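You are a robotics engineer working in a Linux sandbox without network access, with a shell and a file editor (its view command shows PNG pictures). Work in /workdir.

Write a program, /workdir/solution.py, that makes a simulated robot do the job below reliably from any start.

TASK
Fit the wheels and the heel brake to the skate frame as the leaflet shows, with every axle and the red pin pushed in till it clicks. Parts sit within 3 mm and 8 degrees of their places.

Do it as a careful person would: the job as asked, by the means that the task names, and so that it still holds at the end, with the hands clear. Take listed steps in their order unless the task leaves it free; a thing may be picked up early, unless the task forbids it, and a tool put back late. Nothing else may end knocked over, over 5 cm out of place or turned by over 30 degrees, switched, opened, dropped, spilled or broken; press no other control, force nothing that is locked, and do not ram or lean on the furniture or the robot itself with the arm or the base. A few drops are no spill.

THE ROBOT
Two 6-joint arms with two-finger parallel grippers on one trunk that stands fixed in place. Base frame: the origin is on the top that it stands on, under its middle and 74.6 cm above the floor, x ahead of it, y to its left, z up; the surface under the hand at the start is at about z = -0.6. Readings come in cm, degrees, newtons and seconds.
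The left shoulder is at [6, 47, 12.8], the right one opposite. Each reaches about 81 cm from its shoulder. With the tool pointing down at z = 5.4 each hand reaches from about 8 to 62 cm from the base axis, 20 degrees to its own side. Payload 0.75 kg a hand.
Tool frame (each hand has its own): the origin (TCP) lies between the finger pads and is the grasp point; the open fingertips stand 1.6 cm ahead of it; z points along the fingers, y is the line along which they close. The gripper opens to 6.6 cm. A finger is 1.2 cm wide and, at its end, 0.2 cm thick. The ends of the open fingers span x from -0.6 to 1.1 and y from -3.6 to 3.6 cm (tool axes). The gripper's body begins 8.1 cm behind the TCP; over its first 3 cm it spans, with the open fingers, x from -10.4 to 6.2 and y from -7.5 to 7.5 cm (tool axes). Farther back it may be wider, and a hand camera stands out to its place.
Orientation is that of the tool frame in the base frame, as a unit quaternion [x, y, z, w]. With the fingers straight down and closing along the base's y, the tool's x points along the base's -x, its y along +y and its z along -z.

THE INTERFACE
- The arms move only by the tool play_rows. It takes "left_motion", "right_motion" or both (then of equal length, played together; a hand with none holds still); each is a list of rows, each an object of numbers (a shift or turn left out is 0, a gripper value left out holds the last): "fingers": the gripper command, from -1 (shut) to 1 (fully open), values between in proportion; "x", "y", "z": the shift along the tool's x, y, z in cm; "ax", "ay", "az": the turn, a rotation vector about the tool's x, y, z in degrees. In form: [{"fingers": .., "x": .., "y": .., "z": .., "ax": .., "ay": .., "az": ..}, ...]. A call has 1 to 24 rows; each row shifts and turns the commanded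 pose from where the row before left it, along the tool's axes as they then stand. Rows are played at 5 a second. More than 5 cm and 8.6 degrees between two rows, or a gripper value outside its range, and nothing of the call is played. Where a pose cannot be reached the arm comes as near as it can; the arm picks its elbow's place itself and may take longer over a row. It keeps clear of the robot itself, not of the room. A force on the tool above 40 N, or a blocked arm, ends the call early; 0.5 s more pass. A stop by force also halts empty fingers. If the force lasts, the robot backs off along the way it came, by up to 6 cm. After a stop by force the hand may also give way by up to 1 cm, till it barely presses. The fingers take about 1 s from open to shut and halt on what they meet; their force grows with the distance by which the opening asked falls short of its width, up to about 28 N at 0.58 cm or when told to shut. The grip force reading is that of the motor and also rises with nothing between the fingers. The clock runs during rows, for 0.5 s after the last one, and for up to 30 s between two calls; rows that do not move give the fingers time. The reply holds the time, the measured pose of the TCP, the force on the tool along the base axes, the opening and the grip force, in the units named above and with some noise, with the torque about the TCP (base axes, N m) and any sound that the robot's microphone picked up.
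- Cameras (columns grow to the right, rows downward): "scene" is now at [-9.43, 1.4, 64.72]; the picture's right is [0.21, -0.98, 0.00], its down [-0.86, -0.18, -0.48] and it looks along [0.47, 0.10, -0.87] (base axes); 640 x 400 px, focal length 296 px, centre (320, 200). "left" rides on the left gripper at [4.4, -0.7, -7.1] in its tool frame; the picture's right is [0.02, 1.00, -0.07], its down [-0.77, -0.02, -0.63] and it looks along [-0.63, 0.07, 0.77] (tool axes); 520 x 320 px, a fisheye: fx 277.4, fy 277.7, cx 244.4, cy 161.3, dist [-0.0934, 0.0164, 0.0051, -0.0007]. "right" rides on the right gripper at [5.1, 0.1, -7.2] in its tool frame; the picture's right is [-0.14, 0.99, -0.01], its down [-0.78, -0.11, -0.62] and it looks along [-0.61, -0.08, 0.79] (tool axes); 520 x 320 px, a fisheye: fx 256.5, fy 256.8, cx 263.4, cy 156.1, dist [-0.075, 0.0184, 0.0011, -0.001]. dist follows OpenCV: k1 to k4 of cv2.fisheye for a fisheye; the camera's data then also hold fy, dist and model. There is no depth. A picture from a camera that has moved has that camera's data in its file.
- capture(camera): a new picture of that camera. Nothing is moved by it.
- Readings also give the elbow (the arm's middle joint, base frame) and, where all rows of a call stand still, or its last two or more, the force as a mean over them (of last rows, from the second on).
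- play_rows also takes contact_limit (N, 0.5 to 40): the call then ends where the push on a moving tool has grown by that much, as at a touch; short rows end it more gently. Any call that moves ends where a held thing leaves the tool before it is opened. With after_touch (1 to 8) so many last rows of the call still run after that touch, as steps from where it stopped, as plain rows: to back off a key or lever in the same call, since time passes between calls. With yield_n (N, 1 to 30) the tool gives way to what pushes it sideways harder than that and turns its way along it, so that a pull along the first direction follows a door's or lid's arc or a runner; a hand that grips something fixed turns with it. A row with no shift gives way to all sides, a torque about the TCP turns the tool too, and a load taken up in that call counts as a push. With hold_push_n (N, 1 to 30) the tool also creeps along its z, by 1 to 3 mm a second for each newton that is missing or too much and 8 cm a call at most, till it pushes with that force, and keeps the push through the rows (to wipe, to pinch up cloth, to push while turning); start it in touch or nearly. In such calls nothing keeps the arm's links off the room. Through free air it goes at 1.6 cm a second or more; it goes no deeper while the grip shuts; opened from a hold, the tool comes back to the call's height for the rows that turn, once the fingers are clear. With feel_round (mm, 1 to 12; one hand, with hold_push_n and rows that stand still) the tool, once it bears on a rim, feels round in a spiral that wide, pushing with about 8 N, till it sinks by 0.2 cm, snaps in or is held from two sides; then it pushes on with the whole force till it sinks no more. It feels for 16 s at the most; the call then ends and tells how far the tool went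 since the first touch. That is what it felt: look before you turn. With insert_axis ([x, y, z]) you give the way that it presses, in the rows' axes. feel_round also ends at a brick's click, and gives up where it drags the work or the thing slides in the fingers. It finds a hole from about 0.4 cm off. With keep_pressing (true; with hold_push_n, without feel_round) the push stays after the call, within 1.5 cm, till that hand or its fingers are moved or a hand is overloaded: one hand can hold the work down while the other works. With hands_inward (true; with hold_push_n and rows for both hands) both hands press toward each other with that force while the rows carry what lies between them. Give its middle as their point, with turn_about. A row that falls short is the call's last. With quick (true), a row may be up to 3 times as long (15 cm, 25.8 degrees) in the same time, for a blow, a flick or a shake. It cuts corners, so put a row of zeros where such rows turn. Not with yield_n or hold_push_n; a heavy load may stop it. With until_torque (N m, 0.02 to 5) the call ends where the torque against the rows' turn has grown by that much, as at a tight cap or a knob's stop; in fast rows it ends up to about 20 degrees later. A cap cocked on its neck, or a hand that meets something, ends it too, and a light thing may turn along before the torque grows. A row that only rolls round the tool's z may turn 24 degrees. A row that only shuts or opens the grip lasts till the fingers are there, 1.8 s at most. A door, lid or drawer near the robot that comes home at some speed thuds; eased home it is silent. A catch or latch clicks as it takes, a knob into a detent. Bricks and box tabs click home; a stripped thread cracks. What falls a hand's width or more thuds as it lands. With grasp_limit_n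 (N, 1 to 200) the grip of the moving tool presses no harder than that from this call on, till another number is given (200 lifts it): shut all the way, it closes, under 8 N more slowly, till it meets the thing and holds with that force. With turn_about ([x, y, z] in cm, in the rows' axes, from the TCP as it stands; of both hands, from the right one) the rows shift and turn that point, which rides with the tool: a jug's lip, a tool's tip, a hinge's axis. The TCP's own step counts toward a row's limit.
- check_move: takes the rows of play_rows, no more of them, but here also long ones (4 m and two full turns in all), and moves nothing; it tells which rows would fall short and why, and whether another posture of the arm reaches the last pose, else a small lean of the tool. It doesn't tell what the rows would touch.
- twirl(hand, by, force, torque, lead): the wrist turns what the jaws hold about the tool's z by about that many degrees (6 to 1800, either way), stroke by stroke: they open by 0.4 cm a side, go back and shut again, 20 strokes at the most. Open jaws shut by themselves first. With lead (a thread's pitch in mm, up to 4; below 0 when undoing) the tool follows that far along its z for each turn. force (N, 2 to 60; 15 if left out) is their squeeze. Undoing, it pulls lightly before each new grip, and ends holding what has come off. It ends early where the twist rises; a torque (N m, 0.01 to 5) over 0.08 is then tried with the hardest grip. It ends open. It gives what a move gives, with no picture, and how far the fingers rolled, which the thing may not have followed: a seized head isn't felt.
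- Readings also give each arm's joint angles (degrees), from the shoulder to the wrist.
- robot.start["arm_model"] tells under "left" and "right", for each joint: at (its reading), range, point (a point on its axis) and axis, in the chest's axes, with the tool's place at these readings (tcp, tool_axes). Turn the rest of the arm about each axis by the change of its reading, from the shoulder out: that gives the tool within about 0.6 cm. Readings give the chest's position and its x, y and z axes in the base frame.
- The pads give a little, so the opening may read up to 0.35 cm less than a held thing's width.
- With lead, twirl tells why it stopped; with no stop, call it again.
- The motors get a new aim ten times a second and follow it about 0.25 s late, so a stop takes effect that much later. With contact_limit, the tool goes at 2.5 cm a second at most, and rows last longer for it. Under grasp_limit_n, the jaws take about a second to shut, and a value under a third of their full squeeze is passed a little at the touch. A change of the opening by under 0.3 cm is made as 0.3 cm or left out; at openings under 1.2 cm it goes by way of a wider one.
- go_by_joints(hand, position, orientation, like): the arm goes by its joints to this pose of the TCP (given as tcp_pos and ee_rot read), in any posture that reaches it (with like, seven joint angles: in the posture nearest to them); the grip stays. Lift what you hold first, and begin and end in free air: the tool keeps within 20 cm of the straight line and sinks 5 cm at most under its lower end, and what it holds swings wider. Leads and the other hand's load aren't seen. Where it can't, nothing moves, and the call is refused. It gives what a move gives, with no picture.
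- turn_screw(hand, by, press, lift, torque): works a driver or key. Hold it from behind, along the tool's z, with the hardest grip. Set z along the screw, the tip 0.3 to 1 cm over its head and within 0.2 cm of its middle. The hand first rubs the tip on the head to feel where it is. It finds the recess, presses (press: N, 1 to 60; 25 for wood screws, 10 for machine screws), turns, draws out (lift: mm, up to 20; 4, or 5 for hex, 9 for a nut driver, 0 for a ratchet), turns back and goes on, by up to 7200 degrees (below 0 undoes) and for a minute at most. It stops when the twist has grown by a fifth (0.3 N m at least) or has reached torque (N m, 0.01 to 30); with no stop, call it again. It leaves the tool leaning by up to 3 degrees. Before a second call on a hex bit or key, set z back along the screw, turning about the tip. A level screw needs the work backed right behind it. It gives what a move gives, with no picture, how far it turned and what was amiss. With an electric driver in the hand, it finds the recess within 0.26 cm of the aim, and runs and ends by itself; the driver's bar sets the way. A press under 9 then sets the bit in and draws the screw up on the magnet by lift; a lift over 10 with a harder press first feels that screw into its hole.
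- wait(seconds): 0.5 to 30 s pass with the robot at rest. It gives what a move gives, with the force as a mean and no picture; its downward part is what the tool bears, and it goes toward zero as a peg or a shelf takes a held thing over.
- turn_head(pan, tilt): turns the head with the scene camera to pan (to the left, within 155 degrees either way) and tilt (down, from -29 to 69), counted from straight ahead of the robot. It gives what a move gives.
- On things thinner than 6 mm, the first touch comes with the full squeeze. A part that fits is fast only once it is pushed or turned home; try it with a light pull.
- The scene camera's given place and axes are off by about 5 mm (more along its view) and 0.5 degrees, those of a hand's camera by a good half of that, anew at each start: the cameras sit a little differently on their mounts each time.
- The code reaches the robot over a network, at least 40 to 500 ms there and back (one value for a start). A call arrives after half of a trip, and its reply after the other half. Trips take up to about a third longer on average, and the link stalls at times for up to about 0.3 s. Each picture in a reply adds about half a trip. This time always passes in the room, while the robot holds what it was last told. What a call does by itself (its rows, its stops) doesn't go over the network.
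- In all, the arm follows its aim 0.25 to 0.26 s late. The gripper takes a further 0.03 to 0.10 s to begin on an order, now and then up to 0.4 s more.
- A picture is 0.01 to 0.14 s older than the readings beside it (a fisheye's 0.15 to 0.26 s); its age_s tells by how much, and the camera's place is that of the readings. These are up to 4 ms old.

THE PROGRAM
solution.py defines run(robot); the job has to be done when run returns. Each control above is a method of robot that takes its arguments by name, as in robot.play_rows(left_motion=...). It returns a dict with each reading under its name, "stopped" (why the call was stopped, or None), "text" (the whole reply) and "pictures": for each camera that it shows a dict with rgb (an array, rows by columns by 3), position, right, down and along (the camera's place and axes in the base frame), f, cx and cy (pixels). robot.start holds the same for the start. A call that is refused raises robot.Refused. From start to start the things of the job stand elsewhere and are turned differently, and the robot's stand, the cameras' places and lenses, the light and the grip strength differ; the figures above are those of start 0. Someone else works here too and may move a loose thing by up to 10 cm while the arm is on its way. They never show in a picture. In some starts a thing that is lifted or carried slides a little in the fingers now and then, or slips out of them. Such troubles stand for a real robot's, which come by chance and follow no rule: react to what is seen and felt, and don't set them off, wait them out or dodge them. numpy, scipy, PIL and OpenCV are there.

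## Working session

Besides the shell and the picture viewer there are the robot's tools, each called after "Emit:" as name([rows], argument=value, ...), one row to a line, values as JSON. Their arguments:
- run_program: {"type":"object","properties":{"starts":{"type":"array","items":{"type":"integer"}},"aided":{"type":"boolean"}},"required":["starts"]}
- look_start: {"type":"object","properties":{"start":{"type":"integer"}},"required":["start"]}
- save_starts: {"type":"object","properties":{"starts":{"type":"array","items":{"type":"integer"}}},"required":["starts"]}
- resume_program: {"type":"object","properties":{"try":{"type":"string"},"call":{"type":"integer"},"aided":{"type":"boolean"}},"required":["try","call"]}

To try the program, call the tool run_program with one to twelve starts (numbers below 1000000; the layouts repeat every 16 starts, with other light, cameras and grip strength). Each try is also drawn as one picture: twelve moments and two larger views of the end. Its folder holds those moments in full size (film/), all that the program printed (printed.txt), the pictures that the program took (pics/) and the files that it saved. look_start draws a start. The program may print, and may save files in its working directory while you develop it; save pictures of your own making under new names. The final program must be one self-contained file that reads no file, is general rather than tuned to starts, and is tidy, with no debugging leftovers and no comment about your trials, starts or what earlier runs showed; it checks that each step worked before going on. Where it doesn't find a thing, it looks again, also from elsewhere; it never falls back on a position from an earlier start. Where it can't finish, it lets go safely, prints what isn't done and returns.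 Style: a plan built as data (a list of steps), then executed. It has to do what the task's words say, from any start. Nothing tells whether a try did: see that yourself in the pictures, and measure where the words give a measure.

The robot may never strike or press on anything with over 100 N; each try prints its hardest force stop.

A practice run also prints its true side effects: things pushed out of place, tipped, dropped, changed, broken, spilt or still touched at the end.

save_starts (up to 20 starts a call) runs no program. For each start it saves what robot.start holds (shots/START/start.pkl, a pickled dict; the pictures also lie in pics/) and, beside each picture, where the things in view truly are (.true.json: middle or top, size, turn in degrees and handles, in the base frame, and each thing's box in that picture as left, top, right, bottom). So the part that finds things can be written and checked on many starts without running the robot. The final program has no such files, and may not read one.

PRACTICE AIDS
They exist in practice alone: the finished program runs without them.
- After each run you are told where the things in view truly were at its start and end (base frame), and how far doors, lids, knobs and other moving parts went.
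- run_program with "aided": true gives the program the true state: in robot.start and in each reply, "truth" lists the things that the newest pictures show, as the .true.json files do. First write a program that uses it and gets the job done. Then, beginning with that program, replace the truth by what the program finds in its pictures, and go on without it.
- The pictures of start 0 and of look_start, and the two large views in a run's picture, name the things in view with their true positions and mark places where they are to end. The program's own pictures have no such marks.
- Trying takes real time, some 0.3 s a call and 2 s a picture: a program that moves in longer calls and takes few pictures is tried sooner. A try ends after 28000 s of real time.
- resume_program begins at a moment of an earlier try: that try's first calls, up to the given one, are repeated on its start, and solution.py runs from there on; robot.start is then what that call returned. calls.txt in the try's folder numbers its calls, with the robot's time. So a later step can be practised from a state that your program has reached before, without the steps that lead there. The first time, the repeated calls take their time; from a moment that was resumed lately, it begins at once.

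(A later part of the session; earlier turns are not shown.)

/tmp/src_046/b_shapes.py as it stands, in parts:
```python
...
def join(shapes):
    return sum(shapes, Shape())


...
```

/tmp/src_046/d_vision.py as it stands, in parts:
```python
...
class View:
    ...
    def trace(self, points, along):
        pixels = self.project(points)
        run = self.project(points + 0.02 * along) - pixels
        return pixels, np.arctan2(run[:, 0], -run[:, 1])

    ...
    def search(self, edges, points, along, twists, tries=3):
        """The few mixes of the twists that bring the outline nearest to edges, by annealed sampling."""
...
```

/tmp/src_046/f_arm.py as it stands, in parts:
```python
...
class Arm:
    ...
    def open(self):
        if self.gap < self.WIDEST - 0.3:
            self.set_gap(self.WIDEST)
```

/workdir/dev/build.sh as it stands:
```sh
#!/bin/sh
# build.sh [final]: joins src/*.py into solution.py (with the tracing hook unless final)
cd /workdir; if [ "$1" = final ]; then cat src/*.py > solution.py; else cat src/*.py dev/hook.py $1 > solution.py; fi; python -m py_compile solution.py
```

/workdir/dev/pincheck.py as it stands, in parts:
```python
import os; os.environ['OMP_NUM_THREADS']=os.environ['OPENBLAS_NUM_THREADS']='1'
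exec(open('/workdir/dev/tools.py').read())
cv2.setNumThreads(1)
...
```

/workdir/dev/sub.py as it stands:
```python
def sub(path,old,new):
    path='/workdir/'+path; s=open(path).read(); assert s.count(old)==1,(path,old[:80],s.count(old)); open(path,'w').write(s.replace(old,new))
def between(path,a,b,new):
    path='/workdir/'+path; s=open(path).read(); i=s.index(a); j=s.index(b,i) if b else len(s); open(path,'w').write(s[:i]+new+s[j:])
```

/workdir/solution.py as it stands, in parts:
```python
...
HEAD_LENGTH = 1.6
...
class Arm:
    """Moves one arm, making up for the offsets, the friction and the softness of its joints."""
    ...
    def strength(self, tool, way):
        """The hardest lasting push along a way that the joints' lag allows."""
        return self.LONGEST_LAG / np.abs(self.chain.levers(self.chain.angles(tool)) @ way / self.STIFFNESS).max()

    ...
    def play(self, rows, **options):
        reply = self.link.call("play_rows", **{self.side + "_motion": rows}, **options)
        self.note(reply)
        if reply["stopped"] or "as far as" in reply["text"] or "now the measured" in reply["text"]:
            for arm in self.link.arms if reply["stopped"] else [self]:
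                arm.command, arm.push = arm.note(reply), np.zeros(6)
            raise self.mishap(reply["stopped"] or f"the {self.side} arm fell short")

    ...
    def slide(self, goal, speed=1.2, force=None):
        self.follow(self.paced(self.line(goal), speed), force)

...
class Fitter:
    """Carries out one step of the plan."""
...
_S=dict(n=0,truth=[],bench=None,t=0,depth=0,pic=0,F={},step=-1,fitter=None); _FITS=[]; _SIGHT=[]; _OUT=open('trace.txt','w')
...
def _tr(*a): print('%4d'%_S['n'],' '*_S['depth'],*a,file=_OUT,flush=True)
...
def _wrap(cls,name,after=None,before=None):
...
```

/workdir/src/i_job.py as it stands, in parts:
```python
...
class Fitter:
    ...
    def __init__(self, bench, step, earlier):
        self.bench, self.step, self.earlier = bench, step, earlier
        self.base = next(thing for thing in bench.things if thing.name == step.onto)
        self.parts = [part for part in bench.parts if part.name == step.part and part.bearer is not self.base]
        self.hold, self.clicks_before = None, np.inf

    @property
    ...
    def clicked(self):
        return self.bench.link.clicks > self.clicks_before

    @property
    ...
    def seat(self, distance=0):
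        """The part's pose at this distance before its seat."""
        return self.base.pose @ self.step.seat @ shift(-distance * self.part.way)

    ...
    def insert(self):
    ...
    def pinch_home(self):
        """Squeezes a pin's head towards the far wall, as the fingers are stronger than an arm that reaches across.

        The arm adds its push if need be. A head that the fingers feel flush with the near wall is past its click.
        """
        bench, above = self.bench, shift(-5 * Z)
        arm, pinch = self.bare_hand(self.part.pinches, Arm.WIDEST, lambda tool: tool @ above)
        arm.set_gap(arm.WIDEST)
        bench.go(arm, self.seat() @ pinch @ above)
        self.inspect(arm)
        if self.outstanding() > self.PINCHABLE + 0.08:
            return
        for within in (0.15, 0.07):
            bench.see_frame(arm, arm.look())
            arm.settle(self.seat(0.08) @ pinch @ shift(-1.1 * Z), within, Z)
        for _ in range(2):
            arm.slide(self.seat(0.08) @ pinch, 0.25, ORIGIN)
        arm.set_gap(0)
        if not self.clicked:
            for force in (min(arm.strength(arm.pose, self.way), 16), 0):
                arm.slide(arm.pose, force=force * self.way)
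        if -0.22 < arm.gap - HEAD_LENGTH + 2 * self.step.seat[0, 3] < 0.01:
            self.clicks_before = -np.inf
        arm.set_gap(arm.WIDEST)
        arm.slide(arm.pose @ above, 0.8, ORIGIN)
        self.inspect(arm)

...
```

```bash
cd /workdir && cat > dev/x_red.py <<'E'

# ======== dev only: heel parts only; the press stops short so that the pinch is needed
_plan=make_plan
def make_plan():
    p=_plan(); return [p[0]]+p[7:]
_wrap(Arm,'slide',lambda s,r,goal,speed=1,force=None:'gap %.2f'%s.gap if _sys._getframe(2).f_code.co_name=='pinch_home' else None)
_push=Fitter.push
Fitter.push=lambda s,arm,home,short,hardest:_push(s,arm,home,max(short,0.42),hardest)
_gap=Arm.set_gap
def _gap2(s,g):
    if _START!=423 and _sys._getframe(1).f_code.co_name=='pinch_home':
        s.play([{"fingers": float(np.interp(g, (0, s.WIDEST), (-1, 1)))}, {}, {}],grasp_limit_n=14 if g==0 else 200); _tr('weak gap %.2f %.0f N'%(s.gap,_S['G'][s.side]))
    else: _gap(s,g)
Arm.set_gap=_gap2
E
dev/build.sh dev/x_red.py; grep -c "The arm adds its push" solution.py
```

```text
1
```

Emit:
run_program(starts=[423,417,420,426,111,34], aided=true)

```text
start 423: the program ran to its end; ended at 864 s after 403 calls; force stops 0; side effects: none; picture: runs/048_start423/film.png
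truly, at the start (base frame, cm): white wheel middle [51.6, 31.7, 4.1], turned 95.0 degrees; orange wheel middle [44.8, 31.0, 4.3], turned 95.0 degrees; orange wheel middle [50.8, 40.8, 4.3], turned 95.0 degrees; white wheel middle [44.0, 40.3, 4.1], turned 95.0 degrees; brake holder middle [40.8, -13.5, 1.8], turned -130.0 degrees; brake pad middle [36.8, -27.4, 1.8], turned -142.0 degrees; gold axle middle [18.4, -13.8, 1.9], turned -127.0 degrees; gold axle middle [16.0, -17.0, 1.9], turned -127.0 degrees; gold axle middle [13.5, -20.2, 1.9], turned -127.0 degrees; black axle middle [11.4, -23.6, 1.9], turned -127.0 degrees; red pin middle [9.0, -26.8, 1.8], turned -127.0 degrees; axle rest middle [13.3, -20.0, 1.0], turned -127.0 degrees; wheel rack middle [47.8, 36.0, 1.2], turned -85.0 degrees; skate leaflet middle [63.0, 2.9, 13.2], turned -97.0 degrees
truly, at the end (base frame, cm): white wheel middle [33.1, -0.2, 6.5], turned 81.0 degrees; orange wheel middle [44.8, 31.0, 4.3], turned 95.0 degrees; orange wheel middle [50.7, 40.8, 4.3], turned 95.0 degrees; white wheel middle [44.0, 40.3, 4.1], turned 95.0 degrees; brake holder middle [32.5, -4.0, 6.3], turned -99.0 degrees; brake pad middle [32.1, -6.7, 8.0], turned -99.0 degrees; gold axle middle [18.4, -14.0, 1.9], turned -128.0 degrees; gold axle middle [15.9, -17.2, 1.9], turned -128.0 degrees; gold axle middle [13.5, -20.4, 1.9], turned -128.0 degrees; black axle middle [32.4, -0.1, 6.5], turned -98.0 degrees; red pin middle [31.4, -6.5, 7.2], turned -99.0 degrees; wheel rack middle [47.7, 36.0, 1.2], turned -85.0 degrees; axle rest middle [13.3, -20.2, 1.0], turned -127.0 degrees
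Done: white wheel into place 4
Done: brake holder onto the heel
black axle through the holder and wheel 4: the black axle hasn't clicked home; trying again
black axle through the holder and wheel 4: the black axle hasn't clicked home; trying again
Done: black axle through the holder and wheel 4
Done: brake pad into the holder
red pin through the holder and the pad: the red pin hasn't clicked home; trying again
red pin through the holder and the pad: the red pin hasn't clicked home; trying again
red pin through the holder and the pad: the red pin hasn't clicked home; trying again
Done: red pin through the holder and the pad

start 417: the program ran to its end; ended at 552 s after 263 calls; force stops 0; side effects: none; picture: runs/048_start417/film.png
truly, at the start (base frame, cm): white wheel middle [34.8, 31.4, 3.3], turned 58.0 degrees; orange wheel middle [29.0, 35.0, 3.6], turned 58.0 degrees; orange wheel middle [39.7, 39.2, 3.6], turned -122.0 degrees; white wheel middle [33.9, 42.8, 3.3], turned 58.0 degrees; brake holder middle [36.0, -21.9, 1.0], turned -100.0 degrees; brake pad middle [47.1, -17.1, 1.1], turned -69.0 degrees; gold axle middle [24.4, -21.0, 1.2], turned -118.0 degrees; gold axle middle [22.5, -24.6, 1.2], turned -118.0 degrees; gold axle middle [20.6, -28.1, 1.2], turned -118.0 degrees; black axle middle [19.0, -31.8, 1.2], turned -118.0 degrees; red pin middle [17.2, -35.3, 1.1], turned -118.0 degrees; skate leaflet middle [60.2, 7.9, 12.4], turned -81.0 degrees; axle rest middle [20.4, -28.0, 0.2], turned -118.0 degrees; wheel rack middle [34.4, 37.1, 0.5], turned -122.0 degrees
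truly, at the end (base frame, cm): white wheel middle [34.8, 31.4, 3.3], turned 58.0 degrees; orange wheel middle [29.0, 35.0, 3.6], turned 58.0 degrees; orange wheel middle [39.7, 39.2, 3.6], turned -122.0 degrees; white wheel middle [34.1, -3.4, 5.8], turned -99.0 degrees; brake holder middle [33.6, -7.2, 5.6], turned -98.0 degrees; brake pad middle [33.2, -9.9, 7.3], turned -98.0 degrees; gold axle middle [24.3, -21.1, 1.2], turned -118.0 degrees; gold axle middle [22.4, -24.7, 1.2], turned -118.0 degrees; gold axle middle [20.6, -28.2, 1.2], turned -118.0 degrees; black axle middle [33.4, -3.3, 5.8], turned -99.0 degrees; red pin middle [32.5, -9.8, 6.4], turned -97.0 degrees; wheel rack middle [34.4, 37.1, 0.5], turned -122.0 degrees; axle rest middle [20.3, -28.1, 0.2], turned -118.0 degrees
Done: white wheel into place 4
Done: brake holder onto the heel
Done: black axle through the holder and wheel 4
Done: brake pad into the holder
Done: red pin through the holder and the pad

start 420: the program ran to its end; ended at 518 s after 254 calls; force stops 0; side effects: none; picture: runs/048_start420/film.png
truly, at the start (base frame, cm): white wheel middle [28.0, 27.2, 4.1], turned 103.0 degrees; orange wheel middle [21.4, 25.6, 4.3], turned 103.0 degrees; orange wheel middle [26.0, 36.1, 4.3], turned 103.0 degrees; white wheel middle [19.3, 34.9, 4.1], turned -77.0 degrees; brake holder middle [35.5, -24.4, 1.8], turned -114.0 degrees; brake pad middle [51.7, -30.7, 1.8], turned -94.0 degrees; gold axle middle [23.6, -24.6, 1.9], turned -73.0 degrees; gold axle middle [24.7, -28.5, 1.9], turned -73.0 degrees; gold axle middle [25.9, -32.3, 1.9], turned -73.0 degrees; black axle middle [27.4, -36.0, 1.9], turned -73.0 degrees; red pin middle [28.5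, -39.9, 1.8], turned -73.0 degrees; axle rest middle [25.6, -32.4, 1.0], turned -73.0 degrees; skate leaflet middle [58.2, -0.1, 13.2], turned -92.0 degrees; wheel rack middle [23.7, 31.0, 1.2], turned -77.0 degrees
truly, at the end (base frame, cm): white wheel middle [32.2, -8.6, 6.5], turned 100.0 degrees; orange wheel middle [21.4, 25.6, 4.3], turned 103.0 degrees; orange wheel middle [26.0, 36.1, 4.3], turned 103.0 degrees; white wheel middle [19.3, 34.9, 4.1], turned -77.0 degrees; brake holder middle [32.9, -12.4, 6.3], turned -79.0 degrees; brake pad middle [33.5, -15.0, 8.0], turned -79.0 degrees; gold axle middle [23.5, -24.6, 1.9], turned -73.0 degrees; gold axle middle [24.7, -28.5, 1.9], turned -73.0 degrees; gold axle middle [25.9, -32.3, 1.9], turned -73.0 degrees; black axle middle [31.5, -8.7, 6.5], turned -80.0 degrees; red pin middle [32.6, -15.2, 7.2], turned -79.0 degrees; axle rest middle [25.6, -32.4, 1.0], turned -73.0 degrees; wheel rack middle [23.7, 31.0, 1.2], turned -77.0 degrees
Done: white wheel into place 4
brake holder onto the heel: the brake holder is not where it was; trying again
Done: brake holder onto the heel
Done: black axle through the holder and wheel 4
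Done: brake pad into the holder
Done: red pin through the holder and the pad

start 426: the program ran to its end; ended at 769 s after 382 calls; force stops 0; side effects: none; picture: runs/048_start426/film.png
truly, at the start (base frame, cm): white wheel middle [32.9, 31.2, 3.4], turned 115.0 degrees; orange wheel middle [26.8, 28.3, 3.6], turned 115.0 degrees; orange wheel middle [29.1, 39.5, 3.6], turned 115.0 degrees; white wheel middle [22.9, 36.8, 3.4], turned 115.0 degrees; brake holder middle [39.0, -24.6, 1.0], turned -60.0 degrees; brake pad middle [52.1, -29.2, 1.1], turned -92.0 degrees; gold axle middle [23.5, -22.6, 1.2], turned -85.0 degrees; gold axle middle [23.8, -26.5, 1.2], turned -85.0 degrees; gold axle middle [24.2, -30.5, 1.2], turned -85.0 degrees; black axle middle [24.8, -34.5, 1.2], turned -85.0 degrees; red pin middle [25.2, -38.5, 1.1], turned -85.0 degrees; axle rest middle [23.9, -30.6, 0.2], turned -85.0 degrees; skate leaflet middle [62.9, 3.1, 12.4], turned -65.0 degrees; wheel rack middle [27.9, 34.0, 0.5], turned -65.0 degrees
truly, at the end (base frame, cm): white wheel middle [32.9, 31.2, 3.4], turned 115.0 degrees; orange wheel middle [26.7, 28.3, 3.6], turned 115.0 degrees; orange wheel middle [29.1, 39.5, 3.6], turned 115.0 degrees; white wheel middle [33.3, -10.4, 5.8], turned 100.0 degrees; brake holder middle [34.0, -14.2, 5.6], turned -79.0 degrees; brake pad middle [34.5, -16.8, 7.3], turned -79.0 degrees; gold axle middle [23.5, -23.0, 1.2], turned -85.0 degrees; gold axle middle [23.8, -26.9, 1.2], turned -86.0 degrees; gold axle middle [24.1, -30.9, 1.2], turned -86.0 degrees; black axle middle [32.5, -10.6, 5.8], turned -79.0 degrees; red pin middle [33.3, -17.1, 6.5], turned -79.0 degrees; axle rest middle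 [23.9, -30.9, 0.2], turned -86.0 degrees; wheel rack middle [27.9, 34.0, 0.5], turned -65.0 degrees
Done: white wheel into place 4
Done: brake holder onto the heel
Done: black axle through the holder and wheel 4
Done: brake pad into the holder
red pin through the holder and the pad: the red pin hasn't clicked home; trying again
red pin through the holder and the pad: the red pin hasn't clicked home; trying again
red pin through the holder and the pad: the red pin hasn't clicked home; trying again
red pin through the holder and the pad: the red pin hasn't clicked home; trying again
red pin through the holder and the pad: the red pin hasn't clicked home; trying again
red pin through the holder and the pad: the red pin hasn't clicked home; trying again
red pin through the holder and the pad: the red pin hasn't clicked home; trying again
red pin through the holder and the pad: the red pin hasn't clicked home; trying again
Stopped: the red pin hasn't clicked home. Not done: red pin through the holder and the pad

start 111: the program ran to its end; ended at 452 s after 251 calls; force stops 0; side effects: none; picture: runs/048_start111/film.png
truly, at the start (base frame, cm): white wheel middle [51.2, 27.7, 3.5], turned 74.0 degrees; orange wheel middle [44.6, 29.5, 3.8], turned 74.0 degrees; orange wheel middle [53.7, 36.5, 3.8], turned 74.0 degrees; white wheel middle [47.2, 38.4, 3.5], turned 74.0 degrees; brake holder middle [26.9, -16.9, 1.2], turned -123.0 degrees; brake pad middle [35.4, -29.5, 1.3], turned -54.0 degrees; gold axle middle [5.0, -10.4, 1.4], turned -62.0 degrees; gold axle middle [11.0, -20.9, 1.4], turned -62.0 degrees; gold axle middle [8.8, -17.5, 1.4], turned -62.0 degrees; black axle middle [6.9, -14.0, 1.4], turned -63.0 degrees; red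 pin middle [12.9, -24.4, 1.3], turned -62.0 degrees; wheel rack middle [49.2, 33.1, 0.7], turned -106.0 degrees; axle rest middle [8.6, -17.6, 0.4], turned -62.0 degrees; skate leaflet middle [64.2, -2.7, 12.6], turned -103.0 degrees
truly, at the end (base frame, cm): white wheel middle [31.8, 0.8, 6.0], turned 80.0 degrees; orange wheel middle [44.6, 29.5, 3.8], turned 74.0 degrees; orange wheel middle [53.7, 36.5, 3.8], turned 74.0 degrees; white wheel middle [47.1, 38.4, 3.5], turned 74.0 degrees; brake holder middle [31.0, -3.0, 5.8], turned -100.0 degrees; brake pad middle [30.6, -5.7, 7.5], turned -100.0 degrees; gold axle middle [5.0, -10.4, 1.4], turned -62.0 degrees; gold axle middle [10.9, -20.9, 1.4], turned -62.0 degrees; gold axle middle [8.8, -17.5, 1.4], turned -62.0 degrees; black axle middle [31.0, 0.9, 6.0], turned -101.0 degrees; red pin middle [29.9, -5.6, 6.6], turned -99.0 degrees; wheel rack middle [49.2, 33.1, 0.7], turned -106.0 degrees; axle rest middle [8.6, -17.7, 0.4], turned -62.0 degrees
Done: white wheel into place 4
Done: brake holder onto the heel
Done: black axle through the holder and wheel 4
Done: brake pad into the holder
Done: red pin through the holder and the pad

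start 34: the program ran to its end; ended at 527 s after 288 calls; force stops 0; side effects: none; picture: runs/048_start34/film.png
truly, at the start (base frame, cm): white wheel middle [47.8, 18.5, 3.7], turned 58.0 degrees; orange wheel middle [42.2, 22.2, 3.9], turned -122.0 degrees; orange wheel middle [52.7, 26.2, 3.9], turned 58.0 degrees; white wheel middle [47.0, 29.9, 3.7], turned 58.0 degrees; brake holder middle [29.2, -24.9, 1.4], turned -138.0 degrees; brake pad middle [27.5, -36.7, 1.4], turned -106.0 degrees; gold axle middle [12.6, -7.9, 1.5], turned -108.0 degrees; gold axle middle [11.4, -11.7, 1.5], turned -108.0 degrees; gold axle middle [10.1, -15.5, 1.5], turned -108.0 degrees; black axle middle [9.2, -19.4, 1.5], turned -108.0 degrees; red pin middle [8.0, -23.2, 1.4], turned -108.0 degrees; skate leaflet middle [51.8, -11.7, 12.8], turned -114.0 degrees; wheel rack middle [47.4, 24.2, 0.8], turned -122.0 degrees; axle rest middle [9.9, -15.4, 0.6], turned -108.0 degrees
truly, at the end (base frame, cm): white wheel middle [47.8, 18.5, 3.7], turned 59.0 degrees; orange wheel middle [42.1, 22.2, 3.9], turned -122.0 degrees; orange wheel middle [52.6, 26.3, 3.9], turned 58.0 degrees; white wheel middle [28.9, -9.3, 6.1], turned -103.0 degrees; brake holder middle [28.0, -13.0, 6.0], turned -102.0 degrees; brake pad middle [27.4, -15.7, 7.6], turned -102.0 degrees; gold axle middle [12.5, -8.2, 1.5], turned -108.0 degrees; gold axle middle [11.3, -12.0, 1.5], turned -108.0 degrees; gold axle middle [10.1, -15.8, 1.5], turned -108.0 degrees; black axle middle [28.0, -9.1, 6.1], turned -103.0 degrees; red pin middle [26.7, -15.5, 6.8], turned -101.0 degrees; axle rest middle [9.9, -15.7, 0.6], turned -108.0 degrees; wheel rack middle [47.4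, 24.2, 0.8], turned -122.0 degrees
Done: white wheel into place 4
Done: brake holder onto the heel
black axle through the holder and wheel 4: the black axle hasn't clicked home; trying again
Done: black axle through the holder and wheel 4
Done: brake pad into the holder
Done: red pin through the holder and the pad
```

```bash
cd /workdir && python - <<'E'
import glob,re
for f in sorted(glob.glob('/workdir/runs/048*/trace.txt')):
    T=open(f).read()
    for s in re.split(r'======== ',T)[1:]:
        if 'pinch_home' in s or 'press_home' in s:
            print('==',f.split('/')[3], s[:10])
            s=s[s.index('press_home'):]
            out=[];pin=False
            for l in s.split('\n'):
                if 'press_home' in l: pin=False; out.append('\n  PRESS')
                if 'pinch_home' in l: pin=True; out.append('PINCH')
                m=re.search(r'inspect: at (\S+).*est-true (\S+)',l)
                if m: out.append('see %s(%s)'%m.groups())
                if 'heard' in l or 'TROUBLE' in l or 'stopped' in l: out.append('<'+l.split('!!')[-1].strip()[:40]+'>') if 'clicked' not in l else 0
                if pin:
                    m=re.search(r'(weak gap|set_gap: 0.00 ->) ([\d.]+) \(?(\d+) N',l)
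                    if m and float(m.group(2))<6.55: out.append('shut %s %sN'%m.groups()[1:])
                    m=re.search(r'slide: miss (\S+ \S+ \S+) force (\d+) read \[(\S+),',l)
                    if m and int(m.group(2)): out.append('push %s (%s; %s)'%(m.group(2),m.group(3),m.group(1)))
                    m=re.search(r'slide: gap ([\d.]+)',l)
                    if m and float(m.group(1))<6.55: out.append('g'+m.group(1))
            print(' '.join(out))
E
```

```text
== 048_start111 black axle

  PRESS see -0.27(-0.68) PINCH see -0.13(-0.53) <heard: snap> shut 5.70 13N see -0.01(-0.50)
== 048_start111 red pin th

  PRESS <heard: snap> see -0.12(-0.54)
== 048_start34 black axle

  PRESS see -0.30(0.37) PINCH see -0.14(0.52) shut 6.23 12N push 15 (-15.99; 0.05 -0.04 0.04) g6.21 g6.23 see -0.12(0.54) 
  PRESS see -0.27(0.39) PINCH see -0.11(0.55) shut 6.25 12N push 15 (-14.91; 0.06 -0.07 0.01) g6.21 g6.19 see -0.15(0.51)
== 048_start34 red pin th

  PRESS <heard: snap> see -0.16(0.28)
== 048_start417 black axle

  PRESS see -0.10(-0.00) PINCH see -0.12(-0.01) shut 6.23 13N <heard: snap> push 14 (-12.67; 0.06 0.05 0.05) g6.16 g6.16 see 0.01(0.03)
== 048_start417 red pin th

  PRESS <heard: snap> see -0.12(-0.07)
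== 048_start420 black axle

  PRESS see -0.15(0.03) PINCH see -0.20(-0.02) shut 5.15 12N <heard: snap> push 16 (-12.24; 1.15 -0.87 0.17) g3.95 g3.40 see 0.01(-0.00)
== 048_start420 red pin th

  PRESS <heard: snap> see -0.16(0.04)
== 048_start423 black axle

  PRESS see -0.33(-0.13) PINCH see -0.29(-0.07) shut 4.06 29N push 15 (-15.92; 0.03 0.04 -0.02) g4.06 g4.06 see -0.34(-0.01) 
  PRESS see -0.28(0.03) PINCH see -0.36(-0.05) shut 4.06 29N push 15 (-16.21; 0.02 0.04 -0.01) g4.06 g4.06 see -0.33(-0.02) 
  PRESS see -0.35(-0.18) PINCH see -0.29(-0.11) <heard: snap> shut 6.12 29N see -0.00(-0.12)
== 048_start423 red pin th

  PRESS see -1.18(-0.03) 
  PRESS see -0.76(-0.02) 
  PRESS see -0.39(0.03) PINCH see -0.57(-0.15) 
  PRESS see -0.30(-0.09) PINCH see -0.34(-0.13) <heard: snap> shut 6.08 29N see -0.13(-0.20)
== 048_start426 black axle

  PRESS see -0.35(0.71) PINCH shut 6.54 0N see -0.21(0.87) g6.54 g6.54 <heard: snap> shut 6.16 13N see -0.00(0.90)
== 048_start426 red pin th

  PRESS see -0.23(1.16) PINCH see -0.49(0.88) 
  PRESS see -0.34(1.02) PINCH see -0.49(0.86) 
  PRESS see -0.74(0.61) 
  PRESS see -0.54(0.82) PINCH see -0.51(0.84) 
  PRESS see -0.54(0.81) PINCH see -0.48(0.86) 
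  PRESS see -0.52(0.82) PINCH see -0.51(0.83) 
  PRESS see -0.72(0.62) 
  PRESS see -0.73(0.61) 
  PRESS see -0.73(0.61)
```

```bash
cd /workdir && python - <<'E'
import glob,re,collections
R=collections.defaultdict(list)
for f in sorted(glob.glob('/workdir/runs/0[34]*/trace.txt')):
    T=open(f).read()
    for s in re.split(r'======== ',T)[1:]:
        for p in s.split('pinch_home')[1:]:
            p=p.split('press_home')[0]
            m=re.search(r'set_gap: 0.00 -> ([\d.]+) \((\d+) N\)',p)
            if not m: continue
            span=5.52 if s.startswith('gold') else 6.2
            see=re.findall(r'inspect: at (\S+)',p)
            R[s[:5]].append('%s %+.2f %sN %s see %s'%(f.split('/')[3],float(m.group(1))-span,m.group(2),'snap' if 'snap' in p else '-',see[-1] if see else ''))
for k,v in R.items(): print(k); print('\n'.join('  '+x for x in v if abs(float(x.split()[1]))<0.6))
E
grep -l "pop" runs/0[34]*/trace.txt | wc -l; grep -h "heard" runs/0[34]*/trace.txt | sed 's/.*heard/heard/' | cut -c1-40 | sort | uniq -c | sort -rn | head
```

```text
gold 
  031_start10 -0.06 27N snap see 0.01
  031_start10 -0.03 27N snap see 0.01
  031_start10 -0.06 27N snap see -0.01
  031_start12 -0.05 28N snap see 0.02
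  031_start12 -0.05 28N snap see -0.00
  031_start12 -0.03 28N snap see 0.01
  031_start35 -0.05 33N snap see 0.03
  031_start35 -0.05 33N snap see 0.02
  031_start35 -0.05 33N snap see 0.02
  037_start10 -0.03 27N snap see 0.05
  037_start12 -0.02 28N snap see 0.03
  037_start12 -0.05 28N snap see 0.05
  039_start108 -0.05 29N snap see 0.02
  039_start112 -0.06 33N snap see 0.04
  039_start114 -0.04 33N snap see -0.02
  041_start301 -0.06 33N snap see -0.01
  042_start301 -0.06 33N snap see 0.00
  043_start301 -0.03 34N snap see -0.00
black
  031_start10 -0.08 27N snap see 0.01
  031_start12 -0.08 28N snap see -0.03
  031_start35 -0.08 34N snap see 0.03
  037_start34 -0.10 33N snap see 0.04
  038_start102 -0.08 33N snap see 0.03
  039_start109 -0.08 28N snap see 0.07
  039_start110 -0.09 33N snap see 0.04
  039_start115 -0.37 28N snap see 0.03
  040_start115 -0.07 28N snap see 0.03
  042_start301 -0.08 33N snap see 0.07
  043_start301 -0.11 33N snap see 0.03
  045_start408 -0.09 26N snap see 0.01
  048_start423 -0.08 29N snap see -0.00
red p
  035_start34 -0.13 33N snap see -0.13
  048_start423 -0.12 29N snap see -0.13
2
    346 heard: snap
      6 heard: thud
      1 heard: thud, thud, thud
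      1 heard: thud, thud
      1 heard: thud | stopped in row 18 (left ha
      1 heard: thud | stopped in row 11 (left ha
      1 heard: thud | stopped in row 10 (left ha
      1 heard: snap | stopped in row 3 (right ha
      1 heard: pop, snap
      1 heard: pop
```

```bash
cd /workdir && grep -n "pop" runs/0[34]*/trace.txt | cut -c1-150; python - <<'E'
import sys; sys.path.insert(0,'/workdir/dev')
from sub import sub
p='src/i_job.py'
sub(p,'''        """Squeezes a pin's head towards the far wall, as the fingers are stronger than an arm that reaches across.

        The arm adds its push if need be. A head that the fingers feel flush with the near wall is past its click.
        """
''','''        """Squeezes a pin's head towards the far wall, as the fingers are stronger than the arm; that adds its push if need be."""
''')
sub(p,'''        if not self.clicked:
            for force in (min(arm.strength(arm.pose, self.way), 16), 0):
                arm.slide(arm.pose, force=force * self.way)
        if -0.22 < arm.gap - HEAD_LENGTH + 2 * self.step.seat[0, 3] < 0.01:
            self.clicks_before = -np.inf
''','''        flush = HEAD_LENGTH - 2 * self.step.seat[0, 3]
        if not self.clicked and arm.gap > flush - 0.3:
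            for force in (min(arm.strength(arm.pose, self.way), 16), 0):
                arm.slide(arm.pose, force=force * self.way)
            self.felt_flush += flush - 0.22 < arm.gap < flush
''')
sub(p,'''        self.hold, self.clicks_before = None, np.inf
''','''        self.hold, self.clicks_before, self.felt_flush = None, np.inf, 0
''')
sub(p,'''        return self.bench.link.clicks > self.clicks_before
''','''        """A head that stays flush with the wall under the hardest squeezes is past its click, even if that went unheard."""
        return self.bench.link.clicks > self.clicks_before or self.felt_flush > 3
''')
E
cat > dev/x_red.py <<'E'

# ======== dev only: heel parts only; the press stops short so that the pinch is needed
_plan=make_plan
def make_plan():
    p=_plan(); return [p[0]]+p[7:]
_wrap(Arm,'slide',lambda s,r,goal,speed=1,force=None:'gap %.2f'%s.gap if _sys._getframe(2).f_code.co_name=='pinch_home' else None)
_push=Fitter.push
def _push2(s,arm,home,short,hardest):
    if short<0: s.n=getattr(s,'n',0)+1; short=0.45-0.1*s.n
    _push(s,arm,home,short,hardest)
Fitter.push=_push2
E
cat > dev/pinches.py <<'E'
import glob,re,sys
for f in sorted(glob.glob('/workdir/runs/%s/trace.txt'%sys.argv[1])):
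    T=open(f).read()
    for s in re.split(r'======== ',T)[1:]:
        if 'press_home' in s:
            out=['== '+f.split('/')[3], s[:10]];pin=False
            s=s[s.index('press_home'):]
            for l in s.split('\n'):
                if 'press_home' in l: pin=False; out.append('\n  PRESS')
                if 'pinch_home' in l: pin=True; out.append('PINCH')
                m=re.search(r'inspect: at (\S+)',l)
                if m: out.append('see %s'%m.groups())
                if 'heard' in l or 'TROUBLE' in l or 'stopped' in l: out.append('<'+l.split('!!')[-1].strip()[:40]+'>') if 'clicked' not in l else 0
                if pin:
                    m=re.search(r'(weak gap|set_gap: 0.00 ->) ([\d.]+) \(?(\d+) N',l)
                    if m and float(m.group(2))<6.5: out.append('shut %s %sN'%m.groups()[1:])
                    m=re.search(r'slide: miss (\S+ \S+ \S+) force (\d+) read \[(\S+),',l)
                    if m and int(m.group(2)): out.append('push %s (%s; %s)'%(m.group(2),m.group(3),m.group(1)))
                    m=re.search(r'slide: gap ([\d.]+)',l)
                    if m and float(m.group(1))<6.5: out.append('g'+m.group(1))
            print(' '.join(out))
E
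dev/build.sh dev/x_red.py; grep -c felt_flush solution.py; awk 'length>131' solution.py
```

```text
runs/031_start10/trace.txt:1130: 752       !! heard: pop, snap
runs/031_start12/trace.txt:935: 563       !! heard: pop
3
            if 'left_force' in r: _S['F']={h:r.get(h+'_mean force',r[h+'_force']) for h in('left','right')}; _S['G']={h:r[h+'_gripper_force'] for h in('left','right')}
            odd=[l for l in r['text'].split('\n') if not l.startswith(('time_s','left_','right_','chest','head pan','left joints','right joints','truth','stops so far'))]
            if odd and (name!='capture' or 'heard' in r['text']) and odd!=['every row is in reach']: _tr('  !!',' | '.join(odd)[:400])
    return 'est-true %s yaw %.1f tilt %s/%.0f'%(_f((c-t['centre'])@F[:3,:3]),(heading(frame[:,0])-t['yaw'])%180-90,t['tilt'],angle_between(frame[:3,0],Z))
        _FITS.append(dict(pic=_S['pic'],who=who,cam=s.pose,shape=_plain(shape),guess=guess,twists=twists,screen=_plain(screen.bulk()),pose=r.pose,share=r.share))
        _tr('fit#%d'%(len(_FITS)-1),who,'share %.2f seen %d mix %.1f'%(r.share,r.seen,norm(r.mix) if r.mix is not None else -1),'col %.2f'%s.coloured(shape,r.pose,screen) if who=='refit' else '')
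    s=_S['fitter']; d=difference(inv(s.seat())@h.part.pose,SAME); e=difference(h.part.local@h.place@shift(FINGERTIP),shift(FINGERTIP))
    _FITS.append(dict(pic=_S['pic'],who='sight '+t.name,cam=v.pose,shape=_plain(t.whole()),screen=_plain(s.screen(t).bulk()),pose=r[0][1] if r else SAME,share=r[0][0] if r else 0,truth=_S['truth'],fallen=t.fallen,index=s.things.index(t),
        world=[(x.pose if x.found else None,s.things.index(x.bearer) if x.bearer in s.things else -1) for x in s.things],arms=[(a.angles,a.gap,a.mount) for a in s.arms]))
    return '#%d %s %s %s'%(len(_FITS)-1,t.name,_f([x[0] for x in r[:4]]),r and 'at %s up %s %s'%(_f(r[0][1][:3,3]),_f(r[0][1][2,:3]),_true(t,r[0][1])))
_wrap(Arm,'slide',lambda s,r,goal,speed=1,force=None:None if force is None else 'miss %s force %.0f read %s'%(_f(difference(s.pose,goal)[:3]@_S['bench'].frame.pose[:3,:3]),norm(force),s and _S['F'][s.side]))
_wrap(Bench,'calibrate',lambda s,r,a:'%s %s frame %s'%(a.side,_f(s.calibration.state[s.calibration.blocks[a][::2]]),_f(s.frame.pose[:3,3])))
_wrap(Fitter,'choose',lambda c,s,*a,**k:'cost %.0f %s %s tilt pick %.0f place %.0f width %.1f to %s up %s'%(s.cost_from(s.part.pose),s.arm.side,s.part.pose[:3,3].round(1),angle_between((s.part.pose@s.pick(s.part.pose)[1])[:3,2],-Z),angle_between((s.target@s.place)[:3,2],-Z),s.grip.width,s.target[:3,3].round(1),s.target[2,:3].round(1)) if s else 'none')
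for _c,_n in [(Fitter,n) for n in ('enter','advance','feel_round','press_home','pinch_home','back_off','give_up','hand_over')]+[(Hold,n) for n in ('grasp','let_go','set_down','draw_out','put_back')]+[(Bench,'seek')]: _wrap(_c,_n,None,lambda s,*a,**k:str([x for x in a if np.isscalar(x)]))
_wrap(Fitter,'push',lambda s,r,arm,home,*a:'left %.2f strength %.0f'%(difference(home,arm.pose)[:3]@s.way,arm.strength(home,s.way)))
```

Emit:
run_program(starts=[423,426,34,3], aided=true)

```text
start 423: the program ran to its end; ended at 592 s after 272 calls; force stops 0; side effects: none; picture: runs/049_start423/film.png
truly, at the start (base frame, cm): white wheel middle [51.6, 31.7, 4.1], turned 95.0 degrees; orange wheel middle [44.8, 31.0, 4.3], turned 95.0 degrees; orange wheel middle [50.8, 40.8, 4.3], turned 95.0 degrees; white wheel middle [44.0, 40.3, 4.1], turned 95.0 degrees; brake holder middle [40.8, -13.5, 1.8], turned -130.0 degrees; brake pad middle [36.8, -27.4, 1.8], turned -142.0 degrees; gold axle middle [18.4, -13.8, 1.9], turned -127.0 degrees; gold axle middle [16.0, -17.0, 1.9], turned -127.0 degrees; gold axle middle [13.5, -20.2, 1.9], turned -127.0 degrees; black axle middle [11.4, -23.6, 1.9], turned -127.0 degrees; red pin middle [9.0, -26.8, 1.8], turned -127.0 degrees; axle rest middle [13.3, -20.0, 1.0], turned -127.0 degrees; wheel rack middle [47.8, 36.0, 1.2], turned -85.0 degrees; skate leaflet middle [63.0, 2.9, 13.2], turned -97.0 degrees
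truly, at the end (base frame, cm): white wheel middle [33.1, -0.2, 6.5], turned 81.0 degrees; orange wheel middle [44.8, 31.0, 4.3], turned 95.0 degrees; orange wheel middle [50.8, 40.8, 4.3], turned 95.0 degrees; white wheel middle [44.0, 40.3, 4.1], turned 95.0 degrees; brake holder middle [32.5, -4.0, 6.3], turned -99.0 degrees; brake pad middle [32.1, -6.7, 8.0], turned -99.0 degrees; gold axle middle [18.4, -13.9, 1.9], turned -128.0 degrees; gold axle middle [16.0, -17.1, 1.9], turned -128.0 degrees; gold axle middle [13.5, -20.3, 1.9], turned -128.0 degrees; black axle middle [32.4, -0.1, 6.5], turned -98.0 degrees; red pin middle [31.4, -6.6, 7.2], turned -98.0 degrees; wheel rack middle [47.8, 36.0, 1.2], turned -85.0 degrees; axle rest middle [13.3, -20.1, 1.0], turned -127.0 degrees
Done: white wheel into place 4
Done: brake holder onto the heel
Done: black axle through the holder and wheel 4
Done: brake pad into the holder
Done: red pin through the holder and the pad

start 426: the program ran to its end; ended at 579 s after 282 calls; force stops 0; side effects: none; picture: runs/049_start426/film.png
truly, at the start (base frame, cm): white wheel middle [32.9, 31.2, 3.4], turned 115.0 degrees; orange wheel middle [26.8, 28.3, 3.6], turned 115.0 degrees; orange wheel middle [29.1, 39.5, 3.6], turned 115.0 degrees; white wheel middle [22.9, 36.8, 3.4], turned 115.0 degrees; brake holder middle [39.0, -24.6, 1.0], turned -60.0 degrees; brake pad middle [52.1, -29.2, 1.1], turned -92.0 degrees; gold axle middle [23.5, -22.6, 1.2], turned -85.0 degrees; gold axle middle [23.8, -26.5, 1.2], turned -85.0 degrees; gold axle middle [24.2, -30.5, 1.2], turned -85.0 degrees; black axle middle [24.8, -34.5, 1.2], turned -85.0 degrees; red pin middle [25.2, -38.5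, 1.1], turned -85.0 degrees; axle rest middle [23.9, -30.6, 0.2], turned -85.0 degrees; skate leaflet middle [62.9, 3.1, 12.4], turned -65.0 degrees; wheel rack middle [27.9, 34.0, 0.5], turned -65.0 degrees
truly, at the end (base frame, cm): white wheel middle [32.9, 31.2, 3.4], turned 115.0 degrees; orange wheel middle [26.7, 28.3, 3.6], turned 115.0 degrees; orange wheel middle [29.1, 39.5, 3.6], turned 115.0 degrees; white wheel middle [33.3, -10.4, 5.8], turned 101.0 degrees; brake holder middle [33.9, -14.2, 5.6], turned -80.0 degrees; brake pad middle [34.4, -16.8, 7.3], turned -79.0 degrees; gold axle middle [23.5, -22.7, 1.2], turned -86.0 degrees; gold axle middle [23.8, -26.7, 1.2], turned -86.0 degrees; gold axle middle [24.1, -30.7, 1.2], turned -86.0 degrees; black axle middle [32.5, -10.6, 5.8], turned -79.0 degrees; red pin middle [33.7, -17.0, 6.4], turned -80.0 degrees; axle rest middle [23.9, -30.8, 0.2], turned -86.0 degrees; wheel rack middle [27.9, 34.0, 0.5], turned -65.0 degrees
Done: white wheel into place 4
Done: brake holder onto the heel
Done: black axle through the holder and wheel 4
brake pad into the holder: the brake pad is not where it was; trying again
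Done: brake pad into the holder
red pin through the holder and the pad: the red pin hasn't clicked home; trying again
Done: red pin through the holder and the pad

start 34: the program ran to its end; ended at 539 s after 283 calls; force stops 0; side effects: none; picture: runs/049_start34/film.png
truly, at the start (base frame, cm): white wheel middle [47.8, 18.5, 3.7], turned 58.0 degrees; orange wheel middle [42.2, 22.2, 3.9], turned -122.0 degrees; orange wheel middle [52.7, 26.2, 3.9], turned 58.0 degrees; white wheel middle [47.0, 29.9, 3.7], turned 58.0 degrees; brake holder middle [29.2, -24.9, 1.4], turned -138.0 degrees; brake pad middle [27.5, -36.7, 1.4], turned -106.0 degrees; gold axle middle [12.6, -7.9, 1.5], turned -108.0 degrees; gold axle middle [11.4, -11.7, 1.5], turned -108.0 degrees; gold axle middle [10.1, -15.5, 1.5], turned -108.0 degrees; black axle middle [9.2, -19.4, 1.5], turned -108.0 degrees; red pin middle [8.0, -23.2, 1.4], turned -108.0 degrees; skate leaflet middle [51.8, -11.7, 12.8], turned -114.0 degrees; wheel rack middle [47.4, 24.2, 0.8], turned -122.0 degrees; axle rest middle [9.9, -15.4, 0.6], turned -108.0 degrees
truly, at the end (base frame, cm): white wheel middle [47.8, 18.5, 3.7], turned 59.0 degrees; orange wheel middle [42.1, 22.2, 3.9], turned -122.0 degrees; orange wheel middle [52.7, 26.2, 3.9], turned 58.0 degrees; white wheel middle [28.9, -9.3, 6.1], turned -103.0 degrees; brake holder middle [28.0, -13.1, 6.0], turned -102.0 degrees; brake pad middle [27.4, -15.7, 7.6], turned -102.0 degrees; gold axle middle [12.6, -7.9, 1.5], turned -108.0 degrees; gold axle middle [11.3, -11.7, 1.5], turned -108.0 degrees; gold axle middle [10.1, -15.6, 1.5], turned -108.0 degrees; black axle middle [28.2, -9.1, 6.1],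 turned -103.0 degrees; red pin middle [26.8, -15.6, 6.8], turned -102.0 degrees; axle rest middle [9.9, -15.5, 0.6], turned -108.0 degrees; wheel rack middle [47.4, 24.2, 0.8], turned -122.0 degrees
Done: white wheel into place 4
brake holder onto the heel: the brake holder is not where it was; trying again
brake holder onto the heel: stopped in row 10 (right hand): the held thing left the tool; the commanded pose is now the measured one; trying again
Done: brake holder onto the heel
Done: black axle through the holder and wheel 4
Done: brake pad into the holder
Done: red pin through the holder and the pad

start 3: the program ran to its end; ended at 476 s after 257 calls; force stops 0; side effects: none; picture: runs/049_start3/film.png
truly, at the start (base frame, cm): white wheel middle [26.7, 52.8, 4.2], turned 119.0 degrees; orange wheel middle [20.8, 49.4, 4.4], turned 119.0 degrees; orange wheel middle [22.3, 60.8, 4.4], turned 119.0 degrees; white wheel middle [16.3, 57.6, 4.2], turned 119.0 degrees; brake holder middle [35.8, -9.1, 1.8], turned -78.0 degrees; brake pad middle [46.9, -2.2, 1.9], turned -63.0 degrees; gold axle middle [19.8, -20.2, 2.0], turned -96.0 degrees; gold axle middle [20.6, -8.3, 2.0], turned -96.0 degrees; gold axle middle [19.8, -16.2, 2.0], turned -96.0 degrees; black axle middle [20.2, -12.2, 2.0], turned -96.0 degrees; red pin middle [19.4, -24.2, 1.9], turned -96.0 degrees; skate leaflet middle [44.1, 23.7, 13.3], turned -85.0 degrees; axle rest middle [19.6, -16.2, 1.0], turned -96.0 degrees; wheel rack middle [21.5, 55.2, 1.3], turned -61.0 degrees
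truly, at the end (base frame, cm): white wheel middle [30.2, 9.9, 6.6], turned 102.0 degrees; orange wheel middle [20.7, 49.4, 4.4], turned 119.0 degrees; orange wheel middle [22.3, 60.8, 4.4], turned 119.0 degrees; white wheel middle [16.3, 57.6, 4.2], turned 119.0 degrees; brake holder middle [31.0, 6.0, 6.4], turned -78.0 degrees; brake pad middle [31.6, 3.3, 8.1], turned -78.0 degrees; gold axle middle [19.7, -20.6, 2.0], turned -96.0 degrees; gold axle middle [20.7, -8.6, 2.0], turned -96.0 degrees; gold axle middle [19.8, -16.5, 2.0], turned -96.0 degrees; black axle middle [29.5, 9.7, 6.6], turned -78.0 degrees; red pin middle [30.9, 3.2, 7.3], turned -77.0 degrees; wheel rack middle [21.4, 55.2, 1.3], turned -61.0 degrees; skate leaflet middle [44.1, 23.7, 13.3], turned -85.0 degrees; axle rest middle [19.6, -16.5, 1.0], turned -96.0 degrees
Done: white wheel into place 4
Done: brake holder onto the heel
Done: black axle through the holder and wheel 4
Done: brake pad into the holder
Done: red pin through the holder and the pad
```

```bash
cd /workdir && python dev/pinches.py '049*'
```

```text
== 049_start3 black axle 
  PRESS see -0.10 PINCH see -0.10 <heard: snap> shut 6.09 32N see 0.03
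== 049_start3 red pin th 
  PRESS <heard: snap> see -0.04
== 049_start34 black axle 
  PRESS see -0.27 PINCH see -0.13 <heard: snap> shut 6.10 33N see -0.01
== 049_start34 red pin th 
  PRESS <heard: snap> see -0.19
== 049_start423 black axle 
  PRESS see -0.09 PINCH see -0.12 <heard: snap> shut 6.12 30N see -0.02
== 049_start423 red pin th 
  PRESS see -0.45 PINCH see -0.26 <heard: snap> shut 6.12 29N see -0.04
== 049_start426 black axle 
  PRESS see -0.08 PINCH see -0.09 <heard: snap> shut 6.12 30N see -0.00
== 049_start426 red pin th 
  PRESS see -0.93 
  PRESS see -0.49 PINCH see -0.31 <heard: snap> shut 6.09 30N see -0.14
```

```bash
cd /workdir && dev/build.sh final && rm -rf /tmp/src_050 && cp -r src /tmp/src_050 && tail -n 20 solution.py && grep -cE "dev only|truth|pickle" solution.py; awk 'length>131' solution.py | wc -l; md5sum solution.py
```

```text
                    raise
                print(f"{self.step}: {trouble}; trying again")


def run(robot):
    bench, plan, done = Bench(robot), make_plan(), {}
    try:
        bench.survey()
        for arm in reversed(bench.arms):
            bench.calibrate(arm)
        for step in plan:
            fitter = Fitter(bench, step, [done[earlier] for earlier in step.through])
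            fitter.carry_out()
            done[step] = fitter
            print("Done:", step)
    except Trouble as trouble:
        print(f"Stopped: {trouble}. Not done:", "; ".join(str(step) for step in plan if step not in done))
    for arm in bench.arms:
        with suppress(Trouble):
            bench.park(arm)
0
0
d4cf4eb4abca2a149b5336aa3ac167b6  solution.py
```

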